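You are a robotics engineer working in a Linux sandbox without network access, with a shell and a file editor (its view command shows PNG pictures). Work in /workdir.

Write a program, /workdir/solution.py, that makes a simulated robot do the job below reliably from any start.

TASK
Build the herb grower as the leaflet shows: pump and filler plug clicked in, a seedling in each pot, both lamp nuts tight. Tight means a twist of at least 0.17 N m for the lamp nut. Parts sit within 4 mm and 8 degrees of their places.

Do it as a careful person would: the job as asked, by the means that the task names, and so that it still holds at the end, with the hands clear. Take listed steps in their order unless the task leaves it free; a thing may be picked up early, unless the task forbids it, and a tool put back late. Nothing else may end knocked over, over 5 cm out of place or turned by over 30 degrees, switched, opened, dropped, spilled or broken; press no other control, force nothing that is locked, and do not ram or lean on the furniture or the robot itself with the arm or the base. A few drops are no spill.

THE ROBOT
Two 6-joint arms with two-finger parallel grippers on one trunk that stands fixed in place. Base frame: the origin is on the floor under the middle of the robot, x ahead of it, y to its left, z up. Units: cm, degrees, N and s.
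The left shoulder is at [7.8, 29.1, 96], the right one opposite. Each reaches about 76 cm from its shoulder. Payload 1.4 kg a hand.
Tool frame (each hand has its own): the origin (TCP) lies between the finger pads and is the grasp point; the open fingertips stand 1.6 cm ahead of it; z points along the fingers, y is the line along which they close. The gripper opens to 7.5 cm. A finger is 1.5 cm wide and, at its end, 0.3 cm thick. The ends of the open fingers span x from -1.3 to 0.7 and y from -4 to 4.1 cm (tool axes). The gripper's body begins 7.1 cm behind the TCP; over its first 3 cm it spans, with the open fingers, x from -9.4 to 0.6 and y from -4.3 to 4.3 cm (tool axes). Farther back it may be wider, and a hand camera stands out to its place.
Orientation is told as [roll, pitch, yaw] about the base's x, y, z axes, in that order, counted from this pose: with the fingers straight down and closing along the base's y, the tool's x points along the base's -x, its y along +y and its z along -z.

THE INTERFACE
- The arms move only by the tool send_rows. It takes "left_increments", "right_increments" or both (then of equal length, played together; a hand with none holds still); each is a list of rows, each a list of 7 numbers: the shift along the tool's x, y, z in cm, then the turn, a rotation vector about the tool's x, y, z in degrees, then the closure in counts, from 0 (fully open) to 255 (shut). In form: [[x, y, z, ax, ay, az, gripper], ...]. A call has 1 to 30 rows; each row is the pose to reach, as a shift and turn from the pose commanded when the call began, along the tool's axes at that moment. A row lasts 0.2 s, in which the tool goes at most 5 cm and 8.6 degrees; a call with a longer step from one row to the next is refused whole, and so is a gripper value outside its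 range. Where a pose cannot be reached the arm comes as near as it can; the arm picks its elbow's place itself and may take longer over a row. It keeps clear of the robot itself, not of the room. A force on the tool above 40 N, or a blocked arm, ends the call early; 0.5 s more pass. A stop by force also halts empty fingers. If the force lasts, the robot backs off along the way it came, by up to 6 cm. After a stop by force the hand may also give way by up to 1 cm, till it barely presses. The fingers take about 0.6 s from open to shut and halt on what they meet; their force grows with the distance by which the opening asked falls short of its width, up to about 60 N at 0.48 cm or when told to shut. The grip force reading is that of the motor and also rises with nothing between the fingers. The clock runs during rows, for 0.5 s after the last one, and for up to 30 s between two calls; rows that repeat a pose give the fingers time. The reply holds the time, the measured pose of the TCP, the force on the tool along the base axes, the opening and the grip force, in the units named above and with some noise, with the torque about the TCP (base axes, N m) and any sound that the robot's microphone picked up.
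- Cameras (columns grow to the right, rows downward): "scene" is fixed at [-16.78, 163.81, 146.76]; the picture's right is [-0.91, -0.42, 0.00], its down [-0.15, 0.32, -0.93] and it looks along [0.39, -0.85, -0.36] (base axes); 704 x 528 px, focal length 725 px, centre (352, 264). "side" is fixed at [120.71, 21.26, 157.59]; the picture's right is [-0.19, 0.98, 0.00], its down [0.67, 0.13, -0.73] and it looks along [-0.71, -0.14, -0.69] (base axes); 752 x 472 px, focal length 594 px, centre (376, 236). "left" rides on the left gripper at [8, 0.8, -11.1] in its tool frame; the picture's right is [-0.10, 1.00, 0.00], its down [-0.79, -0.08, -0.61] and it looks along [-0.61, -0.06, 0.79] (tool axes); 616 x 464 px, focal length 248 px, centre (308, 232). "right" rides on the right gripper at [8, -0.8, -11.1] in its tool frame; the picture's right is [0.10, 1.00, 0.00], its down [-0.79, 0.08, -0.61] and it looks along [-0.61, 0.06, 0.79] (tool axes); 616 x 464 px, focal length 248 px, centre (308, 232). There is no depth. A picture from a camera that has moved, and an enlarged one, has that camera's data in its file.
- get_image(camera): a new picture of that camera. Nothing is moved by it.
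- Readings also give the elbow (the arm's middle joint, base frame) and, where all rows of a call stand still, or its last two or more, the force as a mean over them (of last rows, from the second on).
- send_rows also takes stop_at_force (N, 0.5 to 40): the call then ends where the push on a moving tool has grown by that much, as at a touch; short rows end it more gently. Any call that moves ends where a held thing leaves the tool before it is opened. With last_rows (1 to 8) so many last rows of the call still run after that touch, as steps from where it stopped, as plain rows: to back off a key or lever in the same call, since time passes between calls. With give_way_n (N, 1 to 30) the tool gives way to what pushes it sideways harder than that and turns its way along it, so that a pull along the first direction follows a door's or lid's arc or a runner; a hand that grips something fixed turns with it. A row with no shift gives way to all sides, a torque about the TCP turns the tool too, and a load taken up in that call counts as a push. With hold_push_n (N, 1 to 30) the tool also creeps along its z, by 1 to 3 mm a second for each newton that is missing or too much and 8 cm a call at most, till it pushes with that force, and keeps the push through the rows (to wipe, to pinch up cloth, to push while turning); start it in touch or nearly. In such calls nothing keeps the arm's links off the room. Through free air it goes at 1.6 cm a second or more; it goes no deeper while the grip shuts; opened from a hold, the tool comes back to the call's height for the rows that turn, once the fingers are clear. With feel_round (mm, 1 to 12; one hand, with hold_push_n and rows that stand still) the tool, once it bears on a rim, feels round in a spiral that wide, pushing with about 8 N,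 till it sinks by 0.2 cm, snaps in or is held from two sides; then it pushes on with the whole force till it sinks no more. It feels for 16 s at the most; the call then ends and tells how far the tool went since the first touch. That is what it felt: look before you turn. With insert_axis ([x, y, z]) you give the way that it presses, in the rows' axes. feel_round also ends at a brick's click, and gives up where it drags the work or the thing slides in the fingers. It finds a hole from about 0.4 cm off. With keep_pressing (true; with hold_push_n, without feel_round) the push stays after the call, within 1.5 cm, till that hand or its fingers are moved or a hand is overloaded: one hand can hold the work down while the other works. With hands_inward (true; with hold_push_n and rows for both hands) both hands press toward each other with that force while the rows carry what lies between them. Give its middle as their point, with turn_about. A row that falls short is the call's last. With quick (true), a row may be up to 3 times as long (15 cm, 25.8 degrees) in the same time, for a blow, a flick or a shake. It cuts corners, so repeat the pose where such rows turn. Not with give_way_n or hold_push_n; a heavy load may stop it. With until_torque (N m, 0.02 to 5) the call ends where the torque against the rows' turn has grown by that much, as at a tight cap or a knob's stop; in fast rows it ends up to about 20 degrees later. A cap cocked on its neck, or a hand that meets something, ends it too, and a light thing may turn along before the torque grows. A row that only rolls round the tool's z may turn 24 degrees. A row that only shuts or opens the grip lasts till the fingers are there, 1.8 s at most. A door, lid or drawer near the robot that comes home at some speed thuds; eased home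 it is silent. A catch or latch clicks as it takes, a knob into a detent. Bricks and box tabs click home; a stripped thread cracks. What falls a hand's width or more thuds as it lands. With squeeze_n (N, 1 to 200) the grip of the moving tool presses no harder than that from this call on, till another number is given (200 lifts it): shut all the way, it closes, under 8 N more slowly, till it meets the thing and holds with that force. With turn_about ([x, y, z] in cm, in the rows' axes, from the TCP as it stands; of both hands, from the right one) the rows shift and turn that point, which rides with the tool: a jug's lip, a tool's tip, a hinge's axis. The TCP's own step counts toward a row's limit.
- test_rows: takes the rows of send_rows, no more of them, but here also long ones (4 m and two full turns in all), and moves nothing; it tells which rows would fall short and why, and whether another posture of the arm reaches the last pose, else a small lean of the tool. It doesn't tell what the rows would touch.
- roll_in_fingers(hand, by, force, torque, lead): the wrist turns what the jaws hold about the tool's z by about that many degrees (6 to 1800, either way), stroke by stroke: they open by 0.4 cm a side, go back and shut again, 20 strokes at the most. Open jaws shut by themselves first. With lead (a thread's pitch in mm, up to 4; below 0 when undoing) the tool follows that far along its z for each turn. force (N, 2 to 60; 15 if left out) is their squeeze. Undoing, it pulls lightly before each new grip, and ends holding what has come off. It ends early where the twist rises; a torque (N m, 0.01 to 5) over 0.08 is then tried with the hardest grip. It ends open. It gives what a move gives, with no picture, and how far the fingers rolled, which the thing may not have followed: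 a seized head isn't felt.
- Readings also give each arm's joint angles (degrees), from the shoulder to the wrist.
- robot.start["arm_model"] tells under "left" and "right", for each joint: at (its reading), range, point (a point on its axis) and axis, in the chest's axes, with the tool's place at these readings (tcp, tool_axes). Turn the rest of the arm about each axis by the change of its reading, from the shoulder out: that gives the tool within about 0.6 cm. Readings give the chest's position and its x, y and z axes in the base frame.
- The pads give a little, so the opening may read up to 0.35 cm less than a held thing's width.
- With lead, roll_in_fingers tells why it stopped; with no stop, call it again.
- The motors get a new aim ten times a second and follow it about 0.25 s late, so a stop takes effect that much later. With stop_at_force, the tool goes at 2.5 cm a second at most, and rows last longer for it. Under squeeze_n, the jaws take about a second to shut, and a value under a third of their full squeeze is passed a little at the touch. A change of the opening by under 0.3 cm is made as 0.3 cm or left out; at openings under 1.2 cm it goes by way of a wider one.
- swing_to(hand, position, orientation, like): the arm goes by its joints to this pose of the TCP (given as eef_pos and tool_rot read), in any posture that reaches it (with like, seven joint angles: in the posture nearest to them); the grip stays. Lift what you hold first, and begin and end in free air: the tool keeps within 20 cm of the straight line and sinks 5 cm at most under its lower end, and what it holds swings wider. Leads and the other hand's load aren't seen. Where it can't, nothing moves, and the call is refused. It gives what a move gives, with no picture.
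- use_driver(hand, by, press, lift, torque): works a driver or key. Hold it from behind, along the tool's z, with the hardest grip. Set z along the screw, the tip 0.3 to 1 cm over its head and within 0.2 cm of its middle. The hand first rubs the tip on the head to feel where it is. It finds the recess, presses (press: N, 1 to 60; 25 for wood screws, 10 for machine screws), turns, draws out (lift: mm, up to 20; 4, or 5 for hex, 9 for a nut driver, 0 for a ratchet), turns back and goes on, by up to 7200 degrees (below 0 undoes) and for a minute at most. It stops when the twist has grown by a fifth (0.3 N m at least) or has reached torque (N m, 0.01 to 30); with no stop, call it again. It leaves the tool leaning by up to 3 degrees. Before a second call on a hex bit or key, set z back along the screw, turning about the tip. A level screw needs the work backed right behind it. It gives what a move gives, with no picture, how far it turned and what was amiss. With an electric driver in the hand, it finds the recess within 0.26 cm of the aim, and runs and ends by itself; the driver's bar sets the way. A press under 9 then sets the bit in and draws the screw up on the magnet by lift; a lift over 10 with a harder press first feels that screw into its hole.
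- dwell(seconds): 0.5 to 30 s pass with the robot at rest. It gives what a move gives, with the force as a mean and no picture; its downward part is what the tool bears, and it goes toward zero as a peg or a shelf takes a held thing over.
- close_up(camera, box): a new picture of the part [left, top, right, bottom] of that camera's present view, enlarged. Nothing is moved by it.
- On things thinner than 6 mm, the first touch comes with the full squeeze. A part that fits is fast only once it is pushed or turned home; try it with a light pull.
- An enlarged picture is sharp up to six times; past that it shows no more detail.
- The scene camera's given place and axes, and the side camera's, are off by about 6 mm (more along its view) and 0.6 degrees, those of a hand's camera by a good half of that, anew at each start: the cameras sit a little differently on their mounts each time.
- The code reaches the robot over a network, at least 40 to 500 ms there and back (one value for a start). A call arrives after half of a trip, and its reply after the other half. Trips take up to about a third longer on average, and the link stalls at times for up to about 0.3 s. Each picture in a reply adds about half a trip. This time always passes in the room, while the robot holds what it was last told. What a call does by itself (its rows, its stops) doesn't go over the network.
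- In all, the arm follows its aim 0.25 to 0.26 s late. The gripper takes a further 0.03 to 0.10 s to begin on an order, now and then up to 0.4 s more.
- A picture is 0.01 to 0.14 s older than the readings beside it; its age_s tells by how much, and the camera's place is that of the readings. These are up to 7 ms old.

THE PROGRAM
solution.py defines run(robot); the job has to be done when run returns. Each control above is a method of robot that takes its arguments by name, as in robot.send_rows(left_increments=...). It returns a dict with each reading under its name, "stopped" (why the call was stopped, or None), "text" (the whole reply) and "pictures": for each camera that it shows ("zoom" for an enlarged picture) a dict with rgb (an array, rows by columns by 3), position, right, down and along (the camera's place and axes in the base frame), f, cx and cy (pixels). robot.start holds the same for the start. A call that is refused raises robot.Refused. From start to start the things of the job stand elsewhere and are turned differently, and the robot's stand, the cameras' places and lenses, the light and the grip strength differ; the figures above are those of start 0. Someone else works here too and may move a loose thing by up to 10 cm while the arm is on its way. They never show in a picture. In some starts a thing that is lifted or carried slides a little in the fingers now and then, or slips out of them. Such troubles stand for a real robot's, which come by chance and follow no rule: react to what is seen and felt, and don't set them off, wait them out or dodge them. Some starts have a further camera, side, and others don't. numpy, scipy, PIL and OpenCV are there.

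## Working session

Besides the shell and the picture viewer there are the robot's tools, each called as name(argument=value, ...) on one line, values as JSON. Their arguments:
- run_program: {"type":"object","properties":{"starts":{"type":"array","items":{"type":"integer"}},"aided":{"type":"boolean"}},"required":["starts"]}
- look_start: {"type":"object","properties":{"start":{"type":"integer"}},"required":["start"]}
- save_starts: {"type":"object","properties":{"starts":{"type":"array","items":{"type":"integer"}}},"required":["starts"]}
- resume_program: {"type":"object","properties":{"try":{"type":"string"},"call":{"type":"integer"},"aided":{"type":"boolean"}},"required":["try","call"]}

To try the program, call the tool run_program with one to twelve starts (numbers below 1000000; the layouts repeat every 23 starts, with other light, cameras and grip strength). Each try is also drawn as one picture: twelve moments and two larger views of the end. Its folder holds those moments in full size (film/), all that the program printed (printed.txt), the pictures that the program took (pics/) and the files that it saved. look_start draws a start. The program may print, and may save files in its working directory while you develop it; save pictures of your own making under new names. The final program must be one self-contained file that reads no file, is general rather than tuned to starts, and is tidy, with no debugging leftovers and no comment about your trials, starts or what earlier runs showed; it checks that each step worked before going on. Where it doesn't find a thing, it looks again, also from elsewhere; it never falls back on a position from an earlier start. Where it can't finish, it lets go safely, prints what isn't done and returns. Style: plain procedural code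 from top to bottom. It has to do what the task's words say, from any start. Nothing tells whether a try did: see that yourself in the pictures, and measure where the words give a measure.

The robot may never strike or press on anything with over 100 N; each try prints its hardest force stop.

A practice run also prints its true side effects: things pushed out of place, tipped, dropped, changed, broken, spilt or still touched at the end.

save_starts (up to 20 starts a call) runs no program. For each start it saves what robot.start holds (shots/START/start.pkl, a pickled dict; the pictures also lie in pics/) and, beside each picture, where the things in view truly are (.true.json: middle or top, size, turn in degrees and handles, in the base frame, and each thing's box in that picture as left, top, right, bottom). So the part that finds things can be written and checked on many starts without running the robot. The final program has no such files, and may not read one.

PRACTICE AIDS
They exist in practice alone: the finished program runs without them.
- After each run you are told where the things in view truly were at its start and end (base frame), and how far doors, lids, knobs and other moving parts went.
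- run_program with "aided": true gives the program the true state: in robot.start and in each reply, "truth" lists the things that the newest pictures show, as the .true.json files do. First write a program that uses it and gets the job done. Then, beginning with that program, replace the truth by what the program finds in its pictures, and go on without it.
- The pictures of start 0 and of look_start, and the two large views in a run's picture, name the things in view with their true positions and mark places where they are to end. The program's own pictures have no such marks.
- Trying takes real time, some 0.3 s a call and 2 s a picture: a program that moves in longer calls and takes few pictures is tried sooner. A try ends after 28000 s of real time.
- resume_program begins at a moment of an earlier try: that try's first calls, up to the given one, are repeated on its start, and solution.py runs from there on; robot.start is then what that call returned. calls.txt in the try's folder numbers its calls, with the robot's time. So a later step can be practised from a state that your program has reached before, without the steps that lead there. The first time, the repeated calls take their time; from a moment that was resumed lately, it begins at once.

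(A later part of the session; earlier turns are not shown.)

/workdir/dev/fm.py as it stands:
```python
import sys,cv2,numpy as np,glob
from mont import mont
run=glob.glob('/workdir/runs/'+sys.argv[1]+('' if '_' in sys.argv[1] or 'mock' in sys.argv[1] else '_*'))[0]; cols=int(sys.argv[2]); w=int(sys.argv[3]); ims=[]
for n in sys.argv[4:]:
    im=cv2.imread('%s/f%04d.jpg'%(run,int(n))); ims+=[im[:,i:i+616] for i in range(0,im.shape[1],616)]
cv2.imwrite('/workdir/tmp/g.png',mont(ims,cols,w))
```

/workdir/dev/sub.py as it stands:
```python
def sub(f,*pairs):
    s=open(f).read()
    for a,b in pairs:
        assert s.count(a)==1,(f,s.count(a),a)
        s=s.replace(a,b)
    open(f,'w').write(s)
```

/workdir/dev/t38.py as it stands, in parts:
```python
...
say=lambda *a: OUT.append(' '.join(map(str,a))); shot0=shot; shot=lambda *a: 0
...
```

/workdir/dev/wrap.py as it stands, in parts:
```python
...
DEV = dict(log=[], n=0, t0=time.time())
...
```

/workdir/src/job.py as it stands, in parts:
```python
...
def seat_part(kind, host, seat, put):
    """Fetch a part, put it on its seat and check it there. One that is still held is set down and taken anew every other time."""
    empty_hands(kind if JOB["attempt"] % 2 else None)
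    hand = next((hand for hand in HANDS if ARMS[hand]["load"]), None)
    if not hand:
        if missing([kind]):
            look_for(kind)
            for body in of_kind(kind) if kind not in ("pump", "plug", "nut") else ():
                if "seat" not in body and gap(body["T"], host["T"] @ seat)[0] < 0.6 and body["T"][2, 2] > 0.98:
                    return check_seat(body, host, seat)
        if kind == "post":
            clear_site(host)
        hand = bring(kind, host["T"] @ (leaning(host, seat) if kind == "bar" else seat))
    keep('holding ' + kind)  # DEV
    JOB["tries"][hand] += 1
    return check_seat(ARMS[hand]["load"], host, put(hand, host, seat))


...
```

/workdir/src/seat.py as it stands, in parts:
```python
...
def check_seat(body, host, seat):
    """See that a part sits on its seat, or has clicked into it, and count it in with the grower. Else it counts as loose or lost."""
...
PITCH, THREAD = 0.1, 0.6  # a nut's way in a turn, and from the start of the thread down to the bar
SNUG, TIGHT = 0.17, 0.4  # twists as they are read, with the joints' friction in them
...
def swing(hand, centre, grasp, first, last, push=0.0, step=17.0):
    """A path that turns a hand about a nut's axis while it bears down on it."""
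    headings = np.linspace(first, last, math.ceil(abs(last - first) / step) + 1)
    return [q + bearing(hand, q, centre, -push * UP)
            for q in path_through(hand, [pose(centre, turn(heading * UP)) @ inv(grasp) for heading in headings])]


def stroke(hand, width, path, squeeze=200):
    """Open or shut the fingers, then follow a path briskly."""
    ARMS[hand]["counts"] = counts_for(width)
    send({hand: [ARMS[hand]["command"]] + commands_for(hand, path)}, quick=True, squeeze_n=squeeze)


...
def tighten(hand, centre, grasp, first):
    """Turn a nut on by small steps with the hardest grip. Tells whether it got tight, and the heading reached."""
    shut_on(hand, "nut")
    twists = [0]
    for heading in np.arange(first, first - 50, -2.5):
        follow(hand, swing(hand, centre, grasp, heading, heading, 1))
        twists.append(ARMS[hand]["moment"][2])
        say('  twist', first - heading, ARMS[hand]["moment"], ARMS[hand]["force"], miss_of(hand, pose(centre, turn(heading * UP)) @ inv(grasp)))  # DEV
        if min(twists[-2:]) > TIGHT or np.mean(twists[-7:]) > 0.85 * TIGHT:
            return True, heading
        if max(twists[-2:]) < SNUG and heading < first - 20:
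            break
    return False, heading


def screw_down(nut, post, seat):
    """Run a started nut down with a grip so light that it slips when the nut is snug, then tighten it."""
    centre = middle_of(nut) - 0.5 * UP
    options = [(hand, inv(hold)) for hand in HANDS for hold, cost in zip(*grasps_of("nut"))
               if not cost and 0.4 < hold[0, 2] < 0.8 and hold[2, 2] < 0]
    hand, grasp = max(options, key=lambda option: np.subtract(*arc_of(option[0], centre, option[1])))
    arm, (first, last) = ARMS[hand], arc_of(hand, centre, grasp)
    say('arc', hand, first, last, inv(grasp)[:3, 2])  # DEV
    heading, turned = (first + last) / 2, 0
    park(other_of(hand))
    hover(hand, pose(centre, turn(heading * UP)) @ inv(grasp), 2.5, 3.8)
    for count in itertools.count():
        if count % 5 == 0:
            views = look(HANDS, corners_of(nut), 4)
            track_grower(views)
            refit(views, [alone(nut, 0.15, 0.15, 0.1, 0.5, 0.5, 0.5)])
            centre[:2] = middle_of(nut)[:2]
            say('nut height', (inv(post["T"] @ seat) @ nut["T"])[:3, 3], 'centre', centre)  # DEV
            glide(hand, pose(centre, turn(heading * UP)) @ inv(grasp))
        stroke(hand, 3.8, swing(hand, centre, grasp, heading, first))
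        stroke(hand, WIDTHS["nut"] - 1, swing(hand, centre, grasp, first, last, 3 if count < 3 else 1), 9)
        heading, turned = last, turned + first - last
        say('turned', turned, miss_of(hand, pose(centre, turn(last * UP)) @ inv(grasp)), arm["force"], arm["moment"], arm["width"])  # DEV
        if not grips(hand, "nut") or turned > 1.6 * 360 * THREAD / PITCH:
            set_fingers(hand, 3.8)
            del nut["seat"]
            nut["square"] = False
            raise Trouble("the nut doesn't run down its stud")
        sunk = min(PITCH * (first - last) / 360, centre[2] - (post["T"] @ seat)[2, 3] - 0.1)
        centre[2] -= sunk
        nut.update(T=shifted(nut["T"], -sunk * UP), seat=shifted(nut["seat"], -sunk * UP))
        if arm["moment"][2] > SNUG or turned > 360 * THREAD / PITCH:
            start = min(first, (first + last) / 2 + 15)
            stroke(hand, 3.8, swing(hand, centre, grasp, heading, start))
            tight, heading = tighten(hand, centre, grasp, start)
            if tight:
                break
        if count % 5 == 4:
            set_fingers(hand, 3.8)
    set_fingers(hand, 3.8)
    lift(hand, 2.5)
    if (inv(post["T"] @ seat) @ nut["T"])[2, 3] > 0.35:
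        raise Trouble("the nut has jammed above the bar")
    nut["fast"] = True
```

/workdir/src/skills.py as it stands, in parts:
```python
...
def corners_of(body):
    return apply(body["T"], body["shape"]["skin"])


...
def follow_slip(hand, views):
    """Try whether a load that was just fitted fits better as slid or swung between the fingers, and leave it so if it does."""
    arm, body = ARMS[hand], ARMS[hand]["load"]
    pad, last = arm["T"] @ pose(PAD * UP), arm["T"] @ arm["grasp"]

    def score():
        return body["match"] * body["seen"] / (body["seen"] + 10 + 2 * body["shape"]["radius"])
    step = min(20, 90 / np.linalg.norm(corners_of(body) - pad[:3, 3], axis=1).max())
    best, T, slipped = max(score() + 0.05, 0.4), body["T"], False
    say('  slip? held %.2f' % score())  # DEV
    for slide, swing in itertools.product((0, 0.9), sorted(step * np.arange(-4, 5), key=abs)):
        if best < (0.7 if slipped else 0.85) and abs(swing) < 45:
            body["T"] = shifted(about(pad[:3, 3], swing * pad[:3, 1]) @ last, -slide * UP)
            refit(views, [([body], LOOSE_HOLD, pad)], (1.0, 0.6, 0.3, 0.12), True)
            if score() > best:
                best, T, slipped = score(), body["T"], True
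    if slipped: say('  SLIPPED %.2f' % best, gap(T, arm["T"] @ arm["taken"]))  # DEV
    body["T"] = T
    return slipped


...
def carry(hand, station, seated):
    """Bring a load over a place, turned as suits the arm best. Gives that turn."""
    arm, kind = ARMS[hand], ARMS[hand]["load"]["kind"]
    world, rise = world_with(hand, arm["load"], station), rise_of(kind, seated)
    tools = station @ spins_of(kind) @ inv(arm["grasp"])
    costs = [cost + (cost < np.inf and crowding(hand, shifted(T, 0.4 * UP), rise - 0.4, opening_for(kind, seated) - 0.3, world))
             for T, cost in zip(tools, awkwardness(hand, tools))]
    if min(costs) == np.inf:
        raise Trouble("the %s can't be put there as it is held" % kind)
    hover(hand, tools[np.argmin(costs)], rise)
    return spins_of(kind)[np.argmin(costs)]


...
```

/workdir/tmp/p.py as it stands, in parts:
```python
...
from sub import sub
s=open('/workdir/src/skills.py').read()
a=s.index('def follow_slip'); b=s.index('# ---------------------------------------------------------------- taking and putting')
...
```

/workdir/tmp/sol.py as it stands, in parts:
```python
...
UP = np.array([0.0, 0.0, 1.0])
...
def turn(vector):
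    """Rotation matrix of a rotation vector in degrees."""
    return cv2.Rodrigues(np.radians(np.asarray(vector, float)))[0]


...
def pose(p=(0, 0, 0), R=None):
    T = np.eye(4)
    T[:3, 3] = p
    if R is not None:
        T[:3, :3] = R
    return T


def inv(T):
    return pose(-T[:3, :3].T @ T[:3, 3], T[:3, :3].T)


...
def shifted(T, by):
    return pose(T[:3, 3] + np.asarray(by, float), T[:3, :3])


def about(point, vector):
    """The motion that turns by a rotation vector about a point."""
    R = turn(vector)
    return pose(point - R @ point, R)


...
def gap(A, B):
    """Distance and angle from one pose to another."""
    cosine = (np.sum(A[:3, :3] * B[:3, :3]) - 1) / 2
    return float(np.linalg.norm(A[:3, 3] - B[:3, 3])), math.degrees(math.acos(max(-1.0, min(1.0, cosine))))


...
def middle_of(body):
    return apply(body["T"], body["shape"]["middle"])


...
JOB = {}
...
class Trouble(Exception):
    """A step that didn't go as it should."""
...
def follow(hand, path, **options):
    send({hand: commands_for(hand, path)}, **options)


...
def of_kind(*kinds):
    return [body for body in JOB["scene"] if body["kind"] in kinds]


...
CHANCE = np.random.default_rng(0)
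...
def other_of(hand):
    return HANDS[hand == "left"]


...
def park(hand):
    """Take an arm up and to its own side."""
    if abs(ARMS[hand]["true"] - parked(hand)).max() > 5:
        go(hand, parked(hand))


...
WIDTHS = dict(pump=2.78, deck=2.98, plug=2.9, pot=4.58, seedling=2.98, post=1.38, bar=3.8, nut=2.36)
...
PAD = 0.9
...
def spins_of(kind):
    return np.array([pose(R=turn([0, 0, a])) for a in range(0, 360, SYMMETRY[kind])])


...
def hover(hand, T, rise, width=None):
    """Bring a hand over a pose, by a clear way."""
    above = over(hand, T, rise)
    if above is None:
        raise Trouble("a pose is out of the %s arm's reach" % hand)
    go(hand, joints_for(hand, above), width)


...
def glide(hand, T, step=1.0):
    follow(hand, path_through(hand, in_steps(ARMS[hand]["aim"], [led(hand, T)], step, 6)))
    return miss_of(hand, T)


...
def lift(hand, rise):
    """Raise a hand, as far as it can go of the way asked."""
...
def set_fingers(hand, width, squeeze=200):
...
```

```bash
cd /workdir && for s in 32 34 27; do echo == $s; grep -E "arc |nut height|turned|TROUBLE" runs/051_start$s/log.txt | cut -c1-170 | head -42; done
```

```text
== 32
[136 247s] TROUBLE stopped in row 6 (left hand): the held thing left the tool; the commanded pose is now the measured one
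[588 1014s] TROUBLE the bar doesn't go into its seat
[592 1018s] TROUBLE the bar can't be put there as it is held
[670 1145s] arc left 435 290 [ 0.64  0.   -0.77]
[674 1152s] nut height [-0.04  0.01  0.57] centre [52.18 32.57 94.26]
[677 1160s] turned 145 [ 0.08  0.04  0.44 -0.38 -0.14  0.23] [-4.3 -1.9  1.5] [ 0.   -0.07  0.06] 2.4
[679 1167s] turned 290 [ 0.14 -0.05  0.42 -0.18 -0.08  0.03] [-5.1 -2.9  0.1] [ 0.04 -0.04  0.06] 2.42
[681 1174s] turned 435 [ 0.13  0.11  0.29  0.01 -0.03  0.24] [-3.5 -2.7  1.4] [0.   0.01 0.04] 2.38
[683 1181s] turned 580 [ 0.1   0.03  0.47 -0.38 -0.15  0.44] [-5.7 -2.5 -1. ] [ 0.02 -0.06  0.1 ] 2.38
[685 1188s] turned 725 [ 0.13  0.07  0.45 -0.27 -0.17 -0.01] [-4.3 -2.7 -2.1] [-0.03 -0.07  0.04] 2.38
[688 1189s] nut height [-0.05 -0.04  0.36] centre [52.06 32.57 94.06]
[691 1198s] turned 870 [-0.   -0.01  0.36 -0.32  0.03  0.3 ] [-4.7 -3.2  0.2] [ 0.01 -0.07  0.06] 2.38
[693 1204s] turned 1015 [ 0.09 -0.02  0.38 -0.01  0.05 -0.05] [-3.8 -2.1 -0.8] [ 0.06 -0.01  0.06] 2.38
[695 1211s] turned 1160 [ 0.02  0.03  0.24 -0.15  0.16 -0.08] [-3.  -1.9 -0.6] [ 0.05 -0.01  0.08] 2.34
[697 1218s] turned 1305 [ 0.02  0.04  0.27 -0.03  0.11 -0.01] [-5.  -3.1 -0.6] [-0.05 -0.1   0.04] 2.34
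[699 1225s] turned 1450 [ 0.    0.06  0.41 -0.3  -0.04  0.16] [-5.3 -2.8 -0.1] [ 0.03 -0.06  0.06] 2.36
[702 1226s] nut height [-0.05 -0.03  0.15] centre [52.08 32.54 93.86]
[705 1236s] turned 1595 [ 0.01  0.01  0.37 -0.4  -0.06  0.15] [-5.5 -2.8 -0.8] [ 0.01 -0.06  0.11] 2.38
[707 1242s] turned 1740 [ 0.06  0.05  0.25 -0.4  -0.07  0.27] [-4.7 -2.2 -0.3] [-0.08 -0.09  0.05] 2.4
[709 1250s] turned 1885 [ 1.56 -0.28  1.01 -0.89 -4.39 -0.53] [-7.9 -1.8 -2.2] [-0.01  0.05  0.01] 1.24
[710 1251s] TROUBLE the nut doesn't run down its stud
[754 1322s] TROUBLE the nut doesn't sit on its seat
[762 1338s] TROUBLE the bar doesn't sit on its seat
[770 1356s] TROUBLE the post doesn't sit on its seat
[800 1418s] TROUBLE no way was found to get the post to its seat
[825 1496s] TROUBLE the post can't be found
[851 1546s] TROUBLE no way was found to get the post to its seat
[879 1604s] TROUBLE no way was found to get the post to its seat
== 34
[550 987s] TROUBLE a pose is out of the right arm's reach
[635 1134s] arc left 425 280 [ 0.77  0.   -0.64]
[639 1142s] nut height [0.02 0.01 0.59] centre [52.06 22.76 94.17]
[642 1150s] turned 145 [ 0.08  0.    0.11 -0.01  0.14 -0.01] [-3.1 -1.9  0.7] [-0.04 -0.01  0.06] 2.42
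[644 1157s] turned 290 [ 0.12 -0.01  0.11 -0.    0.45 -0.01] [-3.2 -1.5  2.4] [0.01 0.02 0.03] 2.42
[646 1164s] turned 435 [ 0.11  0.02  0.06 -0.03  0.33 -0.35] [-4.2 -2.2  0.1] [0.03 0.02 0.07] 2.4
[648 1170s] turned 580 [ 0.15  0.04  0.03 -0.12  0.46 -0.1 ] [-2.6 -1.8 -0.1] [0.04 0.01 0.04] 2.45
[650 1178s] turned 725 [ 0.11  0.01  0.06 -0.15  0.14 -0.41] [-4.6 -2.6  0.5] [-0.03  0.    0.1 ] 2.4
[653 1178s] nut height [0.01 0.   0.38] centre [51.99 22.7  93.97]
[656 1188s] turned 870 [ 0.02 -0.   -0.02  0.06  0.26 -0.38] [-4.9 -2.3 -0.6] [0.   0.01 0.05] 2.42
[658 1195s] turned 1015 [ 0.1   0.11 -0.    0.07  0.45 -0.22] [-4.3 -1.  -0.2] [0.   0.05 0.11] 2.42
[660 1202s] turned 1160 [ 0.06 -0.01  0.05 -0.13  0.33 -0.24] [-4.9 -1.8  0.2] [-0.03 -0.01  0.02] 2.42
[662 1209s] turned 1305 [ 0.07 -0.02  0.03 -0.32  0.27 -0.15] [-1.1  0.1  1.8] [0.01 0.   0.04] 2.4
[664 1216s] turned 1450 [ 0.11 -0.03 -0.04 -0.23  0.46 -0.29] [-3.8 -0.7 -0.2] [-0.01  0.07  0.07] 2.4
[667 1217s] nut height [-0.03 -0.    0.17] centre [52.01 22.66 93.77]
[670 1226s] turned 1595 [ 0.07 -0.06  0.27 -0.64  0.21 -0.15] [-4.  -2.   0.1] [-0.02 -0.04  0.06] 2.42
[672 1233s] turned 1740 [ 0.04 -0.06  0.02 -0.03  0.14 -0.22] [-6.  -1.1  0.1] [0.03 0.03 0.04] 2.42
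[674 1240s] turned 1885 [ 0.13  0.1   0.09 -0.45  0.08 -0.11] [ 2.  -0.4  0.1] [-0.13  0.05  0.01] 2.4
[676 1247s] turned 2030 [ 1.32 -0.22  1.02 -1.19 -3.75 -0.65] [-5.8 -2.5 -0.9] [ 0.07  0.07 -0.03] 1.25
[677 1248s] TROUBLE the nut doesn't run down its stud
[692 1265s] TROUBLE the post isn't where it was
[704 1286s] TROUBLE the bar doesn't sit on its seat
[714 1308s] TROUBLE the post doesn't sit on its seat
[725 1327s] TROUBLE the seedling doesn't sit on its seat
[733 1349s] TROUBLE the nut can't be put down
[769 1407s] TROUBLE the seedling can't be found
[805 1490s] TROUBLE the seedling can't be found
== 27
[195 402s] TROUBLE the pump doesn't go into its seat
[276 546s] TROUBLE the pump doesn't go into its seat
[801 1546s] arc left 425 280 [ 0.77  0.   -0.64]
[805 1555s] nut height [-0.01  0.02  0.56] centre [52.13 22.6  94.24]
[808 1564s] turned 145 [ 0.14 -0.09  0.06 -0.19 -0.24 -0.23] [-3.8 -2.3  1.7] [ 0.01 -0.02  0.07] 2.43
[810 1571s] turned 290 [ 0.18  0.23  0.05 -0.31 -0.25 -0.12] [ 1.8 -0.1  2.4] [-0.05  0.    0.05] 2.43
[812 1579s] turned 435 [ 0.13  0.06  0.    0.17  0.06 -0.16] [-3.7 -1.8  1. ] [ 0.   -0.07  0.07] 2.43
[814 1586s] turned 580 [ 0.12  0.02  0.   -0.31 -0.13 -0.18] [-4.9 -1.8  0. ] [ 0.   -0.01  0.06] 2.43
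[816 1593s] turned 725 [ 0.2  -0.07 -0.01 -0.35  0.23 -0.04] [-4.3 -2.6 -0.7] [-0.01 -0.01  0.05] 2.43
[819 1594s] nut height [-0.02 -0.01  0.34] centre [52.01 22.59 94.03]
[822 1605s] turned 870 [ 0.11 -0.04 -0.08 -0.37  0.3  -0.22] [-4.4 -2.2 -0.3] [0.   0.03 0.07] 2.43
[824 1612s] turned 1015 [ 0.09  0.12 -0.16  0.06  0.17 -0.01] [4.1 0.8 2.1] [-0.06  0.02  0.01] 2.43
[826 1620s] turned 1160 [ 0.05  0.23 -0.11 -0.27  0.13 -0.1 ] [-4.5 -0.8 -0.4] [0.   0.   0.05] 2.43
[828 1627s] turned 1305 [ 0.07  0.03 -0.17 -0.35  0.05 -0.32] [-3.4 -1.7  0.2] [ 0.   -0.05  0.06] 2.43
[830 1634s] turned 1450 [ 0.07 -0.01 -0.07 -0.27  0.31 -0.22] [-4.2 -1.8  0.3] [ 0.04 -0.04  0.06] 2.43
[833 1635s] nut height [-0.04 -0.02  0.12] centre [52.   22.6  93.83]
[836 1645s] turned 1595 [ 0.07  0.08 -0.09 -0.35  0.17  0.04] [-3.7 -1.1 -0.2] [-0.05 -0.01  0.06] 2.43
[838 1652s] turned 1740 [ 0.14 -0.01 -0.07 -0.41  0.48 -0.36] [-4.4 -1.6 -0.5] [0.04 0.   0.03] 2.43
[840 1660s] turned 1885 [ 0.1   0.   -0.14 -0.47  0.22 -0.24] [-4.  -1.3  0.1] [-0.01  0.03  0.04] 2.43
[842 1668s] turned 2030 [ 0.05 -0.07 -0.1  -0.58  0.21 -0.54] [-4.9 -2.8  0.3] [-0.02  0.02  0.04] 2.43
[844 1675s] turned 2175 [ 0.06  0.08 -0.01 -0.38  0.3  -0.23] [-3.8 -0.5  0.1] [0.01 0.02 0.16] 2.43
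[892 1755s] arc right 455 320 [ 0.77  0.   -0.64]
[896 1762s] nut height [-0.01 -0.    0.61] centre [51.98 -7.7  94.12]
[899 1770s] turned 135 [ 0.03  0.03  0.27 -0.66 -0.42 -0.03] [-3.3 -5.7  0.4] [ 0.01 -0.08  0.06] 2.43
[901 1777s] turned 270 [-0.   -0.04  0.14 -0.45 -0.48 -0.21] [-2.9 -3.8  0.9] [ 0.02 -0.03  0.08] 2.43
[903 1784s] turned 405 [ 0.    0.02  0.36 -0.92 -0.61 -0.18] [-1.7 -4.2  0.7] [-0.01 -0.01  0.1 ] 2.37
[905 1791s] turned 540 [-0.02  0.04 -0.06 -0.39 -0.   -0.24] [-4.6 -3.4 -0.6] [ 0.02 -0.03  0.05] 2.37
[907 1798s] turned 675 [-0.08  0.21 -0.07 -0.21 -0.29 -0.06] [-0.4 -1.   0. ] [-0.05  0.    0.09] 2.43
[910 1799s] nut height [-0.01  0.01  0.42] centre [51.99 -7.71 93.93]
[913 1808s] turned 810 [ 0.05  0.1   0.08 -0.37 -0.29 -0.19] [2.8 2.1 1.3] [-0.04  0.    0.03] 2.43
[915 1814s] turned 945 [-0.12  0.18 -0.02 -0.43 -0.24  0.03] [-1.2 -1.1  0.3] [ 0.02 -0.03  0.05] 2.34
[917 1822s] turned 1080 [-0.03  0.02 -0.07 -0.23 -0.11 -0.02] [-3.  -3.4 -0.8] [0.   0.02 0.07] 2.4
[919 1829s] turned 1215 [-0.09  0.03 -0.07 -0.55 -0.39 -0.16] [3.2 2.4 1.9] [0.01 0.07 0.08] 2.46
[921 1836s] turned 1350 [-0.07  0.21 -0.08 -0.39 -0.01 -0.14] [-3.4 -4.2 -0.8] [-0.05 -0.04  0.03] 2.4
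[924 1837s] nut height [-0.02  0.02  0.23] centre [52.05 -7.76 93.75]
[927 1846s] turned 1485 [-0.11  0.1   0.06 -0.49 -0.32  0.03] [2.2 2.7 1.5] [-0.01  0.04  0.07] 2.37
[929 1854s] turned 1620 [ 0.09 -0.06 -0.06 -0.26 -0.25 -0.23] [-3.1 -4.6 -1. ] [0.04 0.01 0.09] 2.4
[931 1861s] turned 1755 [ 0.06  0.02  0.2  -0.42 -0.63 -0.15] [-2.8 -3.2  0.4] [0.03 0.03 0.05] 2.43
[933 1868s] turned 1890 [ 0.07 -0.02  0.19 -0.49 -0.32 -0.27] [-2.7 -2.9 -0.5] [0.   0.   0.04] 2.34
[935 1874s] turned 2025 [ 0.1  -0.08 -0.06 -0.41 -0.23 -0.18] [-3.5 -3.7  0.1] [0.04 0.11 0.07] 2.4
[938 1876s] nut height [-0.03  0.02  0.04] centre [52.08 -7.82 93.56]
[941 1884s] turned 2160 [ 0.06 -0.08  0.08 -0.78 -0.35 -0.28] [-2.7 -4.3  0. ] [ 0.03 -0.01  0.15] 2.37
```

```bash
cd /workdir && rm -rf tmp/src_bak8 && cp -r src tmp/src_bak8 && cd dev && cat sub.py && python - <<'EOF'
from sub import sub
sub('/workdir/src/seat.py',
('''        follow(hand, swing(hand, centre, grasp, heading, heading, 1))
''','''        follow(hand, swing(hand, centre, grasp, heading, heading))
'''),
('''    centre = middle_of(nut) - 0.5 * UP
''','''    centre = middle_of(nut) - 0.42 * UP
'''),
('''    heading, turned = (first + last) / 2, 0
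    park(other_of(hand))
    hover(hand, pose(centre, turn(heading * UP)) @ inv(grasp), 2.5, 3.8)
    for count in itertools.count():
        if count % 5 == 0:
''','''    heading, turned = (first + last) / 2, 0

    def height():
        return nut["T"][2, 3] - (post["T"] @ seat)[2, 3]

    def swing_back(start):
        """Open the fingers and take them back to a heading, raised so that they can't catch on the bar's edge."""
        stroke(hand, 3.8, swing(hand, centre + 0.6 * UP, grasp, heading, start) + swing(hand, centre, grasp, start, start))
    park(other_of(hand))
    hover(hand, pose(centre, turn(heading * UP)) @ inv(grasp), 2.5, 3.8)
    for count in itertools.count():
        if count % 5 == 0:
'''),
('''            glide(hand, pose(centre, turn(heading * UP)) @ inv(grasp))
        stroke(hand, 3.8, swing(hand, centre, grasp, heading, first))
        stroke(hand, WIDTHS["nut"] - 1, swing(hand, centre, grasp, first, last, 3 if count < 3 else 1), 9)
        heading, turned = last, turned + first - last
''','''            if turned > 1400 and height() > THREAD - 0.1:
                del nut["seat"]
                nut["square"] = False
                raise Trouble("the nut hasn't caught its thread")
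        swing_back(first)
        turning = swing(hand, centre, grasp, first, last, 3 if height() > THREAD - 0.12 else 1)
        stroke(hand, WIDTHS["nut"] - 1, turning + swing(hand, centre, grasp, last, last), 9)
        heading, turned = last, turned + first - last
'''),
('''            set_fingers(hand, 3.8)
            del nut["seat"]
            nut["square"] = False
            raise Trouble("the nut doesn't run down its stud")
        sunk = min(PITCH * (first - last) / 360, centre[2] - (post["T"] @ seat)[2, 3] - 0.1)
        centre[2] -= sunk
        nut.update(T=shifted(nut["T"], -sunk * UP), seat=shifted(nut["seat"], -sunk * UP))
        if arm["moment"][2] > SNUG or turned > 360 * THREAD / PITCH:
            start = min(first, (first + last) / 2 + 15)
            stroke(hand, 3.8, swing(hand, centre, grasp, heading, start))
''','''            set_fingers(hand, 3.8)
            lift(hand, 2.5)
            check_seat(nut, *of_kind("tank"), nut["seat"])
            raise Trouble("the nut doesn't run down its stud")
        sunk = min(PITCH * (first - last) / 360, centre[2] - (post["T"] @ seat)[2, 3] - 0.18)
        centre[2] -= sunk
        nut.update(T=shifted(nut["T"], -sunk * UP), seat=shifted(nut["seat"], -sunk * UP))
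        if arm["moment"][2] > SNUG or sunk < 0.9 * PITCH * (first - last) / 360:
            start = min(first, (first + last) / 2 + 15)
            swing_back(start)
'''),
('''    if (inv(post["T"] @ seat) @ nut["T"])[2, 3] > 0.35:
''','''    if height() > 0.35:
'''))
sub('/workdir/src/job.py',
('''            for body in of_kind(kind) if kind not in ("pump", "plug", "nut") else ():
                if "seat" not in body and gap(body["T"], host["T"] @ seat)[0] < 0.6 and body["T"][2, 2] > 0.98:
                    return check_seat(body, host, seat)
''','''            for body in of_kind(kind) if kind not in ("pump", "plug") else ():
                place = shifted(seat, np.clip((inv(host["T"] @ seat) @ body["T"])[2, 3], 0, THREAD * (kind == "nut")) * UP)
                if "seat" not in body and gap(body["T"], host["T"] @ place)[0] < 0.6 and body["T"][2, 2] > 0.98:
                    return check_seat(body, host, place)
'''))
EOF
cat t38.py
```

```text
def sub(f,*pairs):
    s=open(f).read()
    for a,b in pairs:
        assert s.count(a)==1,(f,s.count(a),a)
        s=s.replace(a,b)
    open(f,'w').write(s)
# replay the measures made while a kind is held: t38.py KIND run...
from lib import *
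import re
useall()
exec(open('/workdir/dev/wrap.py').read().split('_print = print')[0])
say=lambda *a: OUT.append(' '.join(map(str,a))); shot0=shot; shot=lambda *a: 0
if os.environ.get('PRE'): exec(open(os.environ['PRE']).read())
kind=sys.argv[1]
for run in sys.argv[2:]:
    run=os.path.basename(run); R=Replay('/workdir/runs/'+run); log=open(R.run+'/log.txt').read().split('\n')
    ks=np.cumsum([0]+[len(r['pictures']) for _,_,r in R.log])
    for i,l in enumerate(log):
        if 'kept holding '+kind not in l: continue
        n=int(l[1:].split()[0]); R.start=[r for _,_,r in R.log[:n] if 'left_eef_pos' in r][-1]; restore(R,run,n)
        hand=[h for h in HANDS if ARMS[h]['load']][0]
        for l2 in log[i+1:]:
            if 'kept STEP' in l2: break
            if 'slip?' not in l2: continue
            m=int(l2[1:].split()[0]); j=m-1
            while R.log[j][0]=='close_up': j-=1
            for jj in range(n,j+1):
                if 'left_eef_pos' in R.log[jj][2]:
                    for h in HANDS: ARMS[h]['way']=np.clip(ARMS[h]['way']+(joints_read(h,R.log[jj][2])-ARMS[h]['q'])/0.4,-1,1)
                    note(R.log[jj][2])
            n=j+1; DEV['truth']=R.log[m-1][2].get('truth'); DEV['n']=m
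            R.i=j+1; R.k=ks[j+1]
            views=[take(R.log[k][1]['camera'],np.zeros((2,3))) for k in range(j+1,m)]
            look=lambda *a: views
            hk=[s[1] for s in STEPS if s[0]==kind][0]
            if kind=='bar' and '| post' in log[log.index(l2)+1]: hk='post'
            host=min(of_kind(hk),key=lambda b:math.dist(middle_of(b),ARMS[hand]['T'][:3,3]))
            OUT=[]
            try: measure(hand,None,host)
            except Trouble as t: OUT.append(str(t))
            print(run[4:],m,re.sub(r'(\d\.\d\d)\d+(e-\d+)?',r'\1\2',' '.join(OUT))[:230])
```

```bash
cd /workdir/dev && python - <<'EOF'
from sub import sub
sub('/workdir/src/seat.py',
('''                raise Trouble("the nut hasn't caught its thread")
''','''                raise Trouble("the nut hasn't caught its thread")
            glide(hand, pose(centre + 0.6 * UP, turn(heading * UP)) @ inv(grasp))
'''))
sub('/workdir/src/skills.py',
('''    pad, last = arm["T"] @ pose(PAD * UP), arm["T"] @ arm["grasp"]

    def score():
        return body["match"] * body["seen"] / (body["seen"] + 10 + 2 * body["shape"]["radius"])
    step = min(20, 90 / np.linalg.norm(corners_of(body) - pad[:3, 3], axis=1).max())
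    best, T, slipped = max(score() + 0.05, 0.4), body["T"], False
    say('  slip? held %.2f' % score())  # DEV
    for slide, swing in itertools.product((0, 0.9), sorted(step * np.arange(-4, 5), key=abs)):
        if best < (0.7 if slipped else 0.85) and abs(swing) < 45:
            body["T"] = shifted(about(pad[:3, 3], swing * pad[:3, 1]) @ last, -slide * UP)
''','''    pad, last, seen = arm["T"] @ pose(PAD * UP), arm["T"] @ arm["grasp"], max(body["seen"], 60)

    def score():
        return body["match"] * min(1, math.sqrt(body["seen"] / seen))
    step = min(20, 90 / np.linalg.norm(corners_of(body) - pad[:3, 3], axis=1).max())
    slips = list(itertools.product((0 * UP, -0.9 * UP), sorted(step * np.arange(-4, 5), key=abs)))
    best, T, slipped = max(score() + 0.12, 0.45), body["T"], False
    say('  slip? held %.2f' % score())  # DEV
    for slide, swing in slips + [(side * np.cross(UP, pad[:3, 1]), 0) for side in (-1.6, 1.6)]:
        if best < (0.8 if slipped else 0.95) and abs(swing) < 45:
            body["T"] = shifted(about(pad[:3, 3], swing * pad[:3, 1]) @ last, slide)
'''),
('''    hover(hand, tools[np.argmin(costs)], rise)
    return spins_of(kind)[np.argmin(costs)]
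''','''    best = np.argmin(costs + CHANCE.uniform(0, 4 * JOB["attempt"], len(costs)))
    hover(hand, tools[best], rise)
    return spins_of(kind)[best]
'''))
EOF
cd /workdir; export OMP_NUM_THREADS=1
(python dev/t38.py bar runs/050_start22 runs/050_start44 runs/051_start32 runs/051_start27 > tmp/a1.txt 2>&1 &
python dev/t38.py post runs/050_start39 > tmp/a2.txt 2>&1; python dev/t38.py seedling runs/050_start44 >> tmp/a2.txt 2>&1; wait); cut -c1-200 tmp/a1.txt tmp/a2.txt
```

```text
start22 576   refit bar n869 m0.98 w0.80 err [ 0.05 -0.08 -0.11] tilt 6.7/6 | tank n115 m0.90 w0.61 err [ 0.18 -0.18 -0.09] tilt 0.1/0 |   slip? held 0.98
start22 579   refit bar n528 m0.98 w0.97 err [ 0.03 -0.09  0.02] tilt 7.1/7 | post n66 m0.93 w0.77 err [-0.    0.06 -0.11] tilt 0.1/0 |   slip? held 0.98
start22 610   refit bar n494 m0.95 w0.85 err [-0.06 -0.   -0.08] tilt 6.3/6 | tank n110 m0.96 w0.63 err [ 0.11 -0.05  0.09] tilt 0.1/0 |   slip? held 0.95
start22 613   refit bar n39 m0.97 w0.96 err [ 0.01 -0.05  0.05] tilt 7.4/7 | post n78 m0.81 w0.86 err [ 0.12 -0.3   0.04] tilt 0.1/0 |   slip? held 0.79
start22 619   refit bar n435 m0.38 w0.41 err [-0.1   0.04  0.21] tilt 9.3/10 | post n8 m0.44 w0.28 err [ 0.29 -0.2   0.07] tilt 0.1/0 |   slip? held 0.38   SLIPPED 0.85 (0.49, 4.76)   refit bar n417 m
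start22 622   refit bar n443 m0.41 w0.34 err [-0.08  0.31  0.21] tilt 9.5/9 | post n15 m0.62 w0.33 err [ 0.16 -0.13  0.11] tilt 0.1/0 |   slip? held 0.41   SLIPPED 0.68 (0.25, 3.84)   refit bar n418 m
start22 625   refit bar n189 m0.96 w0.78 err [ 0.01 -0.05  0.18] tilt 5.5/5 | post n8 m0.44 w0.22 err [ 0.47 -0.11  0.11] tilt 0.1/2 |   slip? held 0.96
start22 629   refit bar n629 m0.89 w0.61 err [-0.02  0.04 -0.03] tilt 6.1/6 | post n98 m0.60 w0.18 err [-0.02 -0.06  0.07] tilt 0.1/1 |   slip? held 0.89 the post isn't where it was
start44 525   refit bar n344 m1.00 w0.93 err [-0.03 -0.02 -0.04] tilt 6.3/6 | tank n54 m0.96 w0.73 err [ 0.05  0.45 -0.08] tilt 0.1/0 |   slip? held 1.00
start44 529   refit bar n160 m0.99 w0.88 err [-0.07 -0.1   0.05] tilt 8.5/8 | post n0 m0.00 w0.00 err [-0.15  0.24 -0.1 ] tilt 0.1/1 |   slip? held 0.99
start44 557   refit bar n272 m1.00 w0.94 err [-0.06 -0.01 -0.16] tilt 7.2/8 | tank n88 m0.99 w0.77 err [ 0.02  0.45 -0.08] tilt 0.1/0 |   slip? held 1.00
start44 560   refit bar n0 m0.00 w0.00 err [-0.01 -0.1  -0.23] tilt 8.6/10 | post n0 m0.00 w0.00 err [-0.03  0.26 -0.09] tilt 0.1/0 |   slip? held 0.00
start44 569   refit bar n0 m0.00 w0.00 err [ 0.07 -0.03 -0.13] tilt 8.6/10 | post n0 m0.00 w0.00 err [-0.13  0.27 -0.1 ] tilt 0.1/1 |   slip? held 0.00
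start44 572   refit bar n0 m0.00 w0.00 err [ 0.02 -0.17 -0.24] tilt 17.2/17 | post n0 m0.00 w0.00 err [-0.32 -0.   -0.11] tilt 0.1/3 |   slip? held 0.00
start44 575   refit bar n9 m0.60 w0.30 err [-0.03 -0.03  0.39] tilt 31.9/16 | post n0 m0.00 w0.00 err [-0.31  0.02 -0.12] tilt 0.1/4 |   slip? held 0.23   SLIPPED 0.50 (1.18, 7.68)   refit bar n15 m0.
start44 588   refit bar n164 m0.34 w0.24 err [ 0.11 -0.03 -1.04] tilt 7.8/8 | post n0 m0.00 w0.00 err [ 0.01  0.18 -0.14] tilt 0.1/0 |   slip? held 0.34   SLIPPED 0.88 (0.74, 0.83)   refit bar n135 m0
start44 591   refit bar n149 m0.98 w0.93 err [-0.13  0.15 -0.3 ] tilt 9.4/9 | post n0 m0.00 w0.00 err [ 0.03  0.01 -0.14] tilt 0.1/0 |   slip? held 0.98
start44 596   refit bar n620 m0.97 w0.98 err [-0.15  0.12 -0.19] tilt 7.7/8 | post n76 m0.79 w0.52 err [-0.03  0.56 -0.15] tilt 0.1/2 |   slip? held 0.97
start44 602   refit bar n499 m0.96 w0.42 err [-0.13  0.43 -0.24] tilt 8.1/8 | post n52 m0.87 w0.47 err [-0.    0.57 -0.18] tilt 0.1/2 |   slip? held 0.96
start44 607   refit bar n433 m0.97 w0.95 err [-0.06  0.11 -0.26] tilt 8.0/9 | post n87 m0.83 w0.89 err [-0.04  0.38 -0.18] tilt 0.1/1 |   slip? held 0.97
start44 618   refit bar n449 m0.95 w0.95 err [-0.08  0.08 -0.28] tilt 6.7/7 | post n92 m0.80 w0.88 err [-0.02  0.36 -0.18] tilt 0.1/1 |   slip? held 0.95
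start44 629   refit bar n521 m0.92 w0.93 err [-0.11  0.11 -0.32] tilt 7.5/8 | post n90 m0.76 w0.67 err [-0.06  0.34 -0.17] tilt 0.1/1 |   slip? held 0.92
start44 666   refit bar n494 m0.97 w0.88 err [-0.11 -0.09  0.01] tilt 6.9/6 | tank n55 m0.98 w0.76 err [ 0.07  0.41 -0.16] tilt 0.1/0 |   slip? held 0.97
start44 669   refit bar n207 m0.97 w0.95 err [-0.07 -0.17 -0.1 ] tilt 8.1/8 | post n137 m0.94 w0.87 err [ 0.05  0.23 -0.2 ] tilt 0.1/0 |   slip? held 0.97
start44 677   refit bar n76 m0.99 w0.70 err [-0.05 -0.04 -0.13] tilt 9.0/9 | post n15 m0.94 w0.47 err [ 0.03  0.45 -0.19] tilt 0.1/2 |   slip? held 0.99
start44 680   refit bar n99 m0.99 w0.84 err [-0.11  0.01 -0.2 ] tilt 8.7/8 | post n0 m0.00 w0.00 err [-0.26  0.5  -0.19] tilt 0.1/3 |   slip? held 0.99
start44 683   refit bar n114 m0.72 w0.20 err [-0.08  0.1  -0.21] tilt 8.6/7 | post n0 m0.00 w0.00 err [-0.31  0.47 -0.18] tilt 0.1/3 |   slip? held 0.72   SLIPPED 0.99 (0.33, 6.35)   refit bar n132 m0
start44 689   refit bar n501 m1.00 w0.98 err [ 0.07  0.08 -0.12] tilt 6.3/6 | post n111 m0.54 w0.73 err [ 0.05  0.31 -0.18] tilt 0.1/2 |   slip? held 1.00
start32 510   refit bar n674 m0.88 w0.97 err [ 0.01 -0.22  0.16] tilt 7.9/8 | post n108 m0.85 w0.66 err [ 0.09 -0.06 -0.06] tilt 0.1/0 |   slip? held 0.88
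start32 513   refit bar n47 m0.83 w0.45 err [-0.05 -0.4   0.  ] tilt 8.2/8 | tank n0 m0.00 w0.00 err [ 0.04  0.07 -0.05] tilt 0.1/0 |   slip? held 0.74   SLIPPED 0.99 (3.63, 14.33)   refit bar n300 m0
start32 515   refit bar n215 m1.00 w0.99 err [ 0.21 -0.07 -2.98] tilt 9.7/8 | tank n0 m0.00 w0.00 err [ 0.01  0.16 -0.04] tilt 0.1/0 |   slip? held 1.00
start32 521   refit bar n405 m0.53 w0.03 err [ 0.14  0.05 -3.04] tilt 10.5/9 | tank n59 m0.72 w0.50 err [ 0.08 -0.08 -0.05] tilt 0.1/0 |   slip? held 0.53   SLIPPED 0.79 (2.94, 10.05)   refit bar n254
start32 524   refit bar n259 m0.99 w0.97 err [ 0.    0.03 -0.07] tilt 9.0/9 | tank n81 m0.52 w0.42 err [ 0.01 -0.05 -0.06] tilt 0.1/0 |   slip? held 0.99
start32 532   refit bar n787 m0.91 w0.99 err [ 0.06 -0.03 -0.16] tilt 8.6/9 | tank n229 m0.60 w0.80 err [-0.06 -0.14 -0.09] tilt 0.1/0 |   slip? held 0.91
start32 538   refit bar n327 m0.56 w0.30 err [-0.31  0.07 -0.31] tilt 8.3/8 | tank n0 m0.00 w0.00 err [-0.04 -0.16 -0.08] tilt 0.1/0 |   slip? held 0.56   SLIPPED 0.93 (0.52, 3.09)   refit bar n490 m0
start32 541   refit bar n520 m0.98 w0.98 err [ 0.   -0.18  0.04] tilt 9.4/10 | tank n0 m0.00 w0.00 err [ 0.02 -0.1  -0.09] tilt 0.1/0 |   slip? held 0.98
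start32 548   refit bar n896 m0.92 w1.00 err [-0.01 -0.03 -0.2 ] tilt 9.1/9 | tank n257 m0.66 w0.78 err [-0.1  -0.16 -0.03] tilt 0.1/0 |   slip? held 0.92
start32 555   refit bar n626 m0.45 w0.36 err [-0.12 -0.   -0.31] tilt 10.5/10 | tank n66 m0.81 w0.54 err [-0.   -0.1  -0.04] tilt 0.2/0 |   slip? held 0.45   SLIPPED 0.74 (0.42, 2.89)   refit bar n703
start32 566   refit bar n695 m1.00 w1.00 err [-0.08  0.01 -0.03] tilt 9.0/9 | tank n79 m0.69 w0.47 err [-0.02 -0.08 -0.05] tilt 0.2/0 |   slip? held 1.00
start32 569   refit bar n676 m1.00 w0.99 err [-0.01 -0.05 -0.02] tilt 8.3/9 | tank n66 m0.82 w0.55 err [ 0.01 -0.12 -0.07] tilt 0.2/0 |   slip? held 1.00
start32 580   refit bar n593 m0.99 w0.99 err [ 0.08 -0.13 -0.05] tilt 8.8/9 | tank n42 m0.84 w0.55 err [ 0.13 -0.18 -0.09] tilt 0.2/0 |   slip? held 0.99
start32 618   refit bar n845 m0.88 w0.99 err [ 0.05 -0.1   0.13] tilt 7.2/8 | post n60 m0.77 w0.61 err [ 0.05 -0.13 -0.02] tilt 0.2/0 |   slip? held 0.88
start32 621   refit bar n392 m0.96 w0.96 err [ 0.   -0.03 -0.02] tilt 7.7/8 | tank n0 m0.00 w0.00 err [-0.04  0.06 -0.01] tilt 0.2/0 |   slip? held 0.96
start32 627   refit bar n460 m0.96 w0.95 err [-0.09 -0.02  0.02] tilt 8.2/9 | tank n85 m0.52 w0.38 err [-0.01 -0.01 -0.01] tilt 0.2/0 |   slip? held 0.96
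start32 631   refit bar n722 m0.92 w0.97 err [ 0.05 -0.08 -0.13] tilt 7.8/8 | tank n171 m0.76 w0.79 err [ 0.1  -0.07 -0.02] tilt 0.2/0 |   slip? held 0.92
start27 723   refit bar n891 m0.01 w0.00 err [ 0.17  0.01 -0.07] tilt 6.4/7 | post n104 m0.00 w0.00 err [ 0.11  0.05 -0.15] tilt 0.1/0 |   slip? held 0.01 the post isn't where it was
start27 727   refit bar n673 m0.32 w0.13 err [ 0.1   0.2  -0.47] tilt 7.3/8 | tank n0 m0.00 w0.00 err [ 0.08 -0.06 -0.14] tilt 0.1/0 |   slip? held 0.32 the tank isn't where it was
start27 733   refit bar n665 m0.38 w0.42 err [ 0.03  0.17 -0.39] tilt 7.1/8 | tank n6 m0.00 w0.00 err [ 0.21 -0.08 -0.14] tilt 0.1/0 |   slip? held 0.38 the tank isn't where it was
start27 737   refit bar n877 m0.09 w0.04 err [-0.07  0.09 -0.12] tilt 6.9/7 | tank n241 m0.00 w0.00 err [ 0.26 -0.08 -0.14] tilt 0.1/0 |   slip? held 0.09 the tank isn't where it was
start39 475   refit post n305 m0.86 w0.72 err [-0.01 -0.07 -0.05] tilt 1.5/1 | tank n28 m0.86 w0.74 err [ 0.04 -0.04 -0.07] tilt 0.1/0 |   slip? held 0.86
start39 479   refit post n274 m0.84 w0.64 err [ 0.07 -0.15 -0.23] tilt 0.5/1 | tank n47 m0.90 w0.52 err [ 0.11  0.07 -0.06] tilt 0.1/0 |   slip? held 0.84
start39 517   refit post n204 m0.60 w0.07 err [-0.29 -0.05 -0.1 ] tilt 0.6/3 | tank n70 m0.65 w0.51 err [ 0.1  -0.01 -0.07] tilt 0.1/0 |   slip? held 0.60   SLIPPED 0.81 (1.02, 3.96)   refit post n205
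start39 521   refit post n232 m0.81 w0.34 err [ 0.16 -0.13 -0.04] tilt 0.6/1 | tank n77 m0.67 w0.40 err [ 0.08 -0.06 -0.07] tilt 0.1/0 |   slip? held 0.81
start44 316   refit seedling n119 m0.84 w0.45 err [-0.01  0.02 -0.17] tilt 0.8/1 | pot n95 m0.99 w0.68 err [-0.06 -0.02 -0.08] tilt 0.0/0 |   slip? held 0.84
start44 341   refit seedling n136 m0.94 w0.70 err [-0.03  0.   -0.08] tilt 0.4/0 | pot n103 m0.99 w0.69 err [ 0.03  0.01 -0.07] tilt 0.0/0 |   slip? held 0.94
start44 364   refit seedling n145 m0.30 w0.17 err [-0.57  0.74 -0.51] tilt 1.6/4 | pot n129 m0.98 w0.97 err [-0.05  0.   -0.06] tilt 0.0/0 |   slip? held 0.30   SLIPPED 0.88 (1.00, 3.24)   refit seedl
start44 367   refit seedling n95 m0.99 w0.87 err [-0.07 -0.03 -0.06] tilt 2.3/3 | pot n132 m0.99 w0.97 err [-0.07  0.06 -0.08] tilt 0.0/0 |   slip? held 0.99
start44 394   refit seedling n72 m0.81 w0.65 err [ 0.07  0.02 -0.3 ] tilt 0.6/3 | pot n191 m0.98 w0.95 err [-0.07  0.04 -0.14] tilt 0.0/0 |   slip? held 0.81
```

```bash
cd /workdir && awk -F'[][ ]' '$2>=508 && $2<=522' runs/051_start32/log.txt | cut -c1-220; ls runs/051_start32/f05[01]*; cat dev/show.sh; dev/show.sh 051_start32 2 700 513 515
```

```text
[510 868s]   refit bar n685 m0.89 w0.97 err [-0.07 -0.18  0.14] tilt 7.9/8 | tank n165 m0.73 w0.53 err [ 0.13 -0.18 -0.03] tilt 0.1/0 |
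[510 868s]   slip? held 0.83
[513 873s]   refit bar n47 m0.83 w0.45 err [-0.07 -0.4   0.03] tilt 8.3/8 | post n80 m0.88 w0.84 err [ 0.07  0.07 -0.  ] tilt 0.1/1 |
[513 873s]   slip? held 0.43
[513 873s]   SLIPPED 0.66 (1.8784330773461626, 3.5129148039639633)
[513 873s]   refit bar n229 m0.85 w0.57 err [-0.35 -2.21 -0.02] tilt 8.2/8 | post n71 m0.90 w0.87 err [ 0.07  0.08 -0.  ] tilt 0.1/1 |
[515 878s]   refit bar n231 m0.83 w0.43 err [-0.33 -2.25  0.06] tilt 7.8/8 | post n79 m0.95 w0.85 err [0.03 0.17 0.01] tilt 0.1/0 |
[515 878s]   slip? held 0.70
[517 884s]  peck [-0. -0.] touch [-0.22  0.   -1.44] landed [-0.18  0.19 -2.02] [-3.2 -1.3  0. ]
[517 884s] kept first stud
[521 887s]   refit bar n243 m0.55 w0.09 err [-0.14 -2.14 -0.18] tilt 9.1/9 | post n206 m0.86 w0.53 err [-0.01 -0.03 -0.06] tilt 0.1/1 |
[521 887s]   slip? held 0.47
[521 887s]   SLIPPED 0.71 (0.17453067152507307, 1.1702747969427787)
[521 887s]   refit bar n241 m0.80 w0.12 err [-0.22 -2.08 -0.14] tilt 9.0/9 | post n211 m0.86 w0.54 err [ 0.01 -0.02 -0.06] tilt 0.1/1 |
runs/051_start32/f0510.jpg
runs/051_start32/f0513.jpg
runs/051_start32/f0515.jpg
#!/bin/bash
# usage: show.sh RUN cols width [n...]
cd /workdir; r=$1; c=$2; w=$3; shift 3; rm -f tmp/g.png
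[ $# = 0 ] && set -- $(ls runs/$r | grep '^f[0-9]' | sed 's/f0*//;s/.jpg//')
python dev/fm.py $r $c $w "$@"
```

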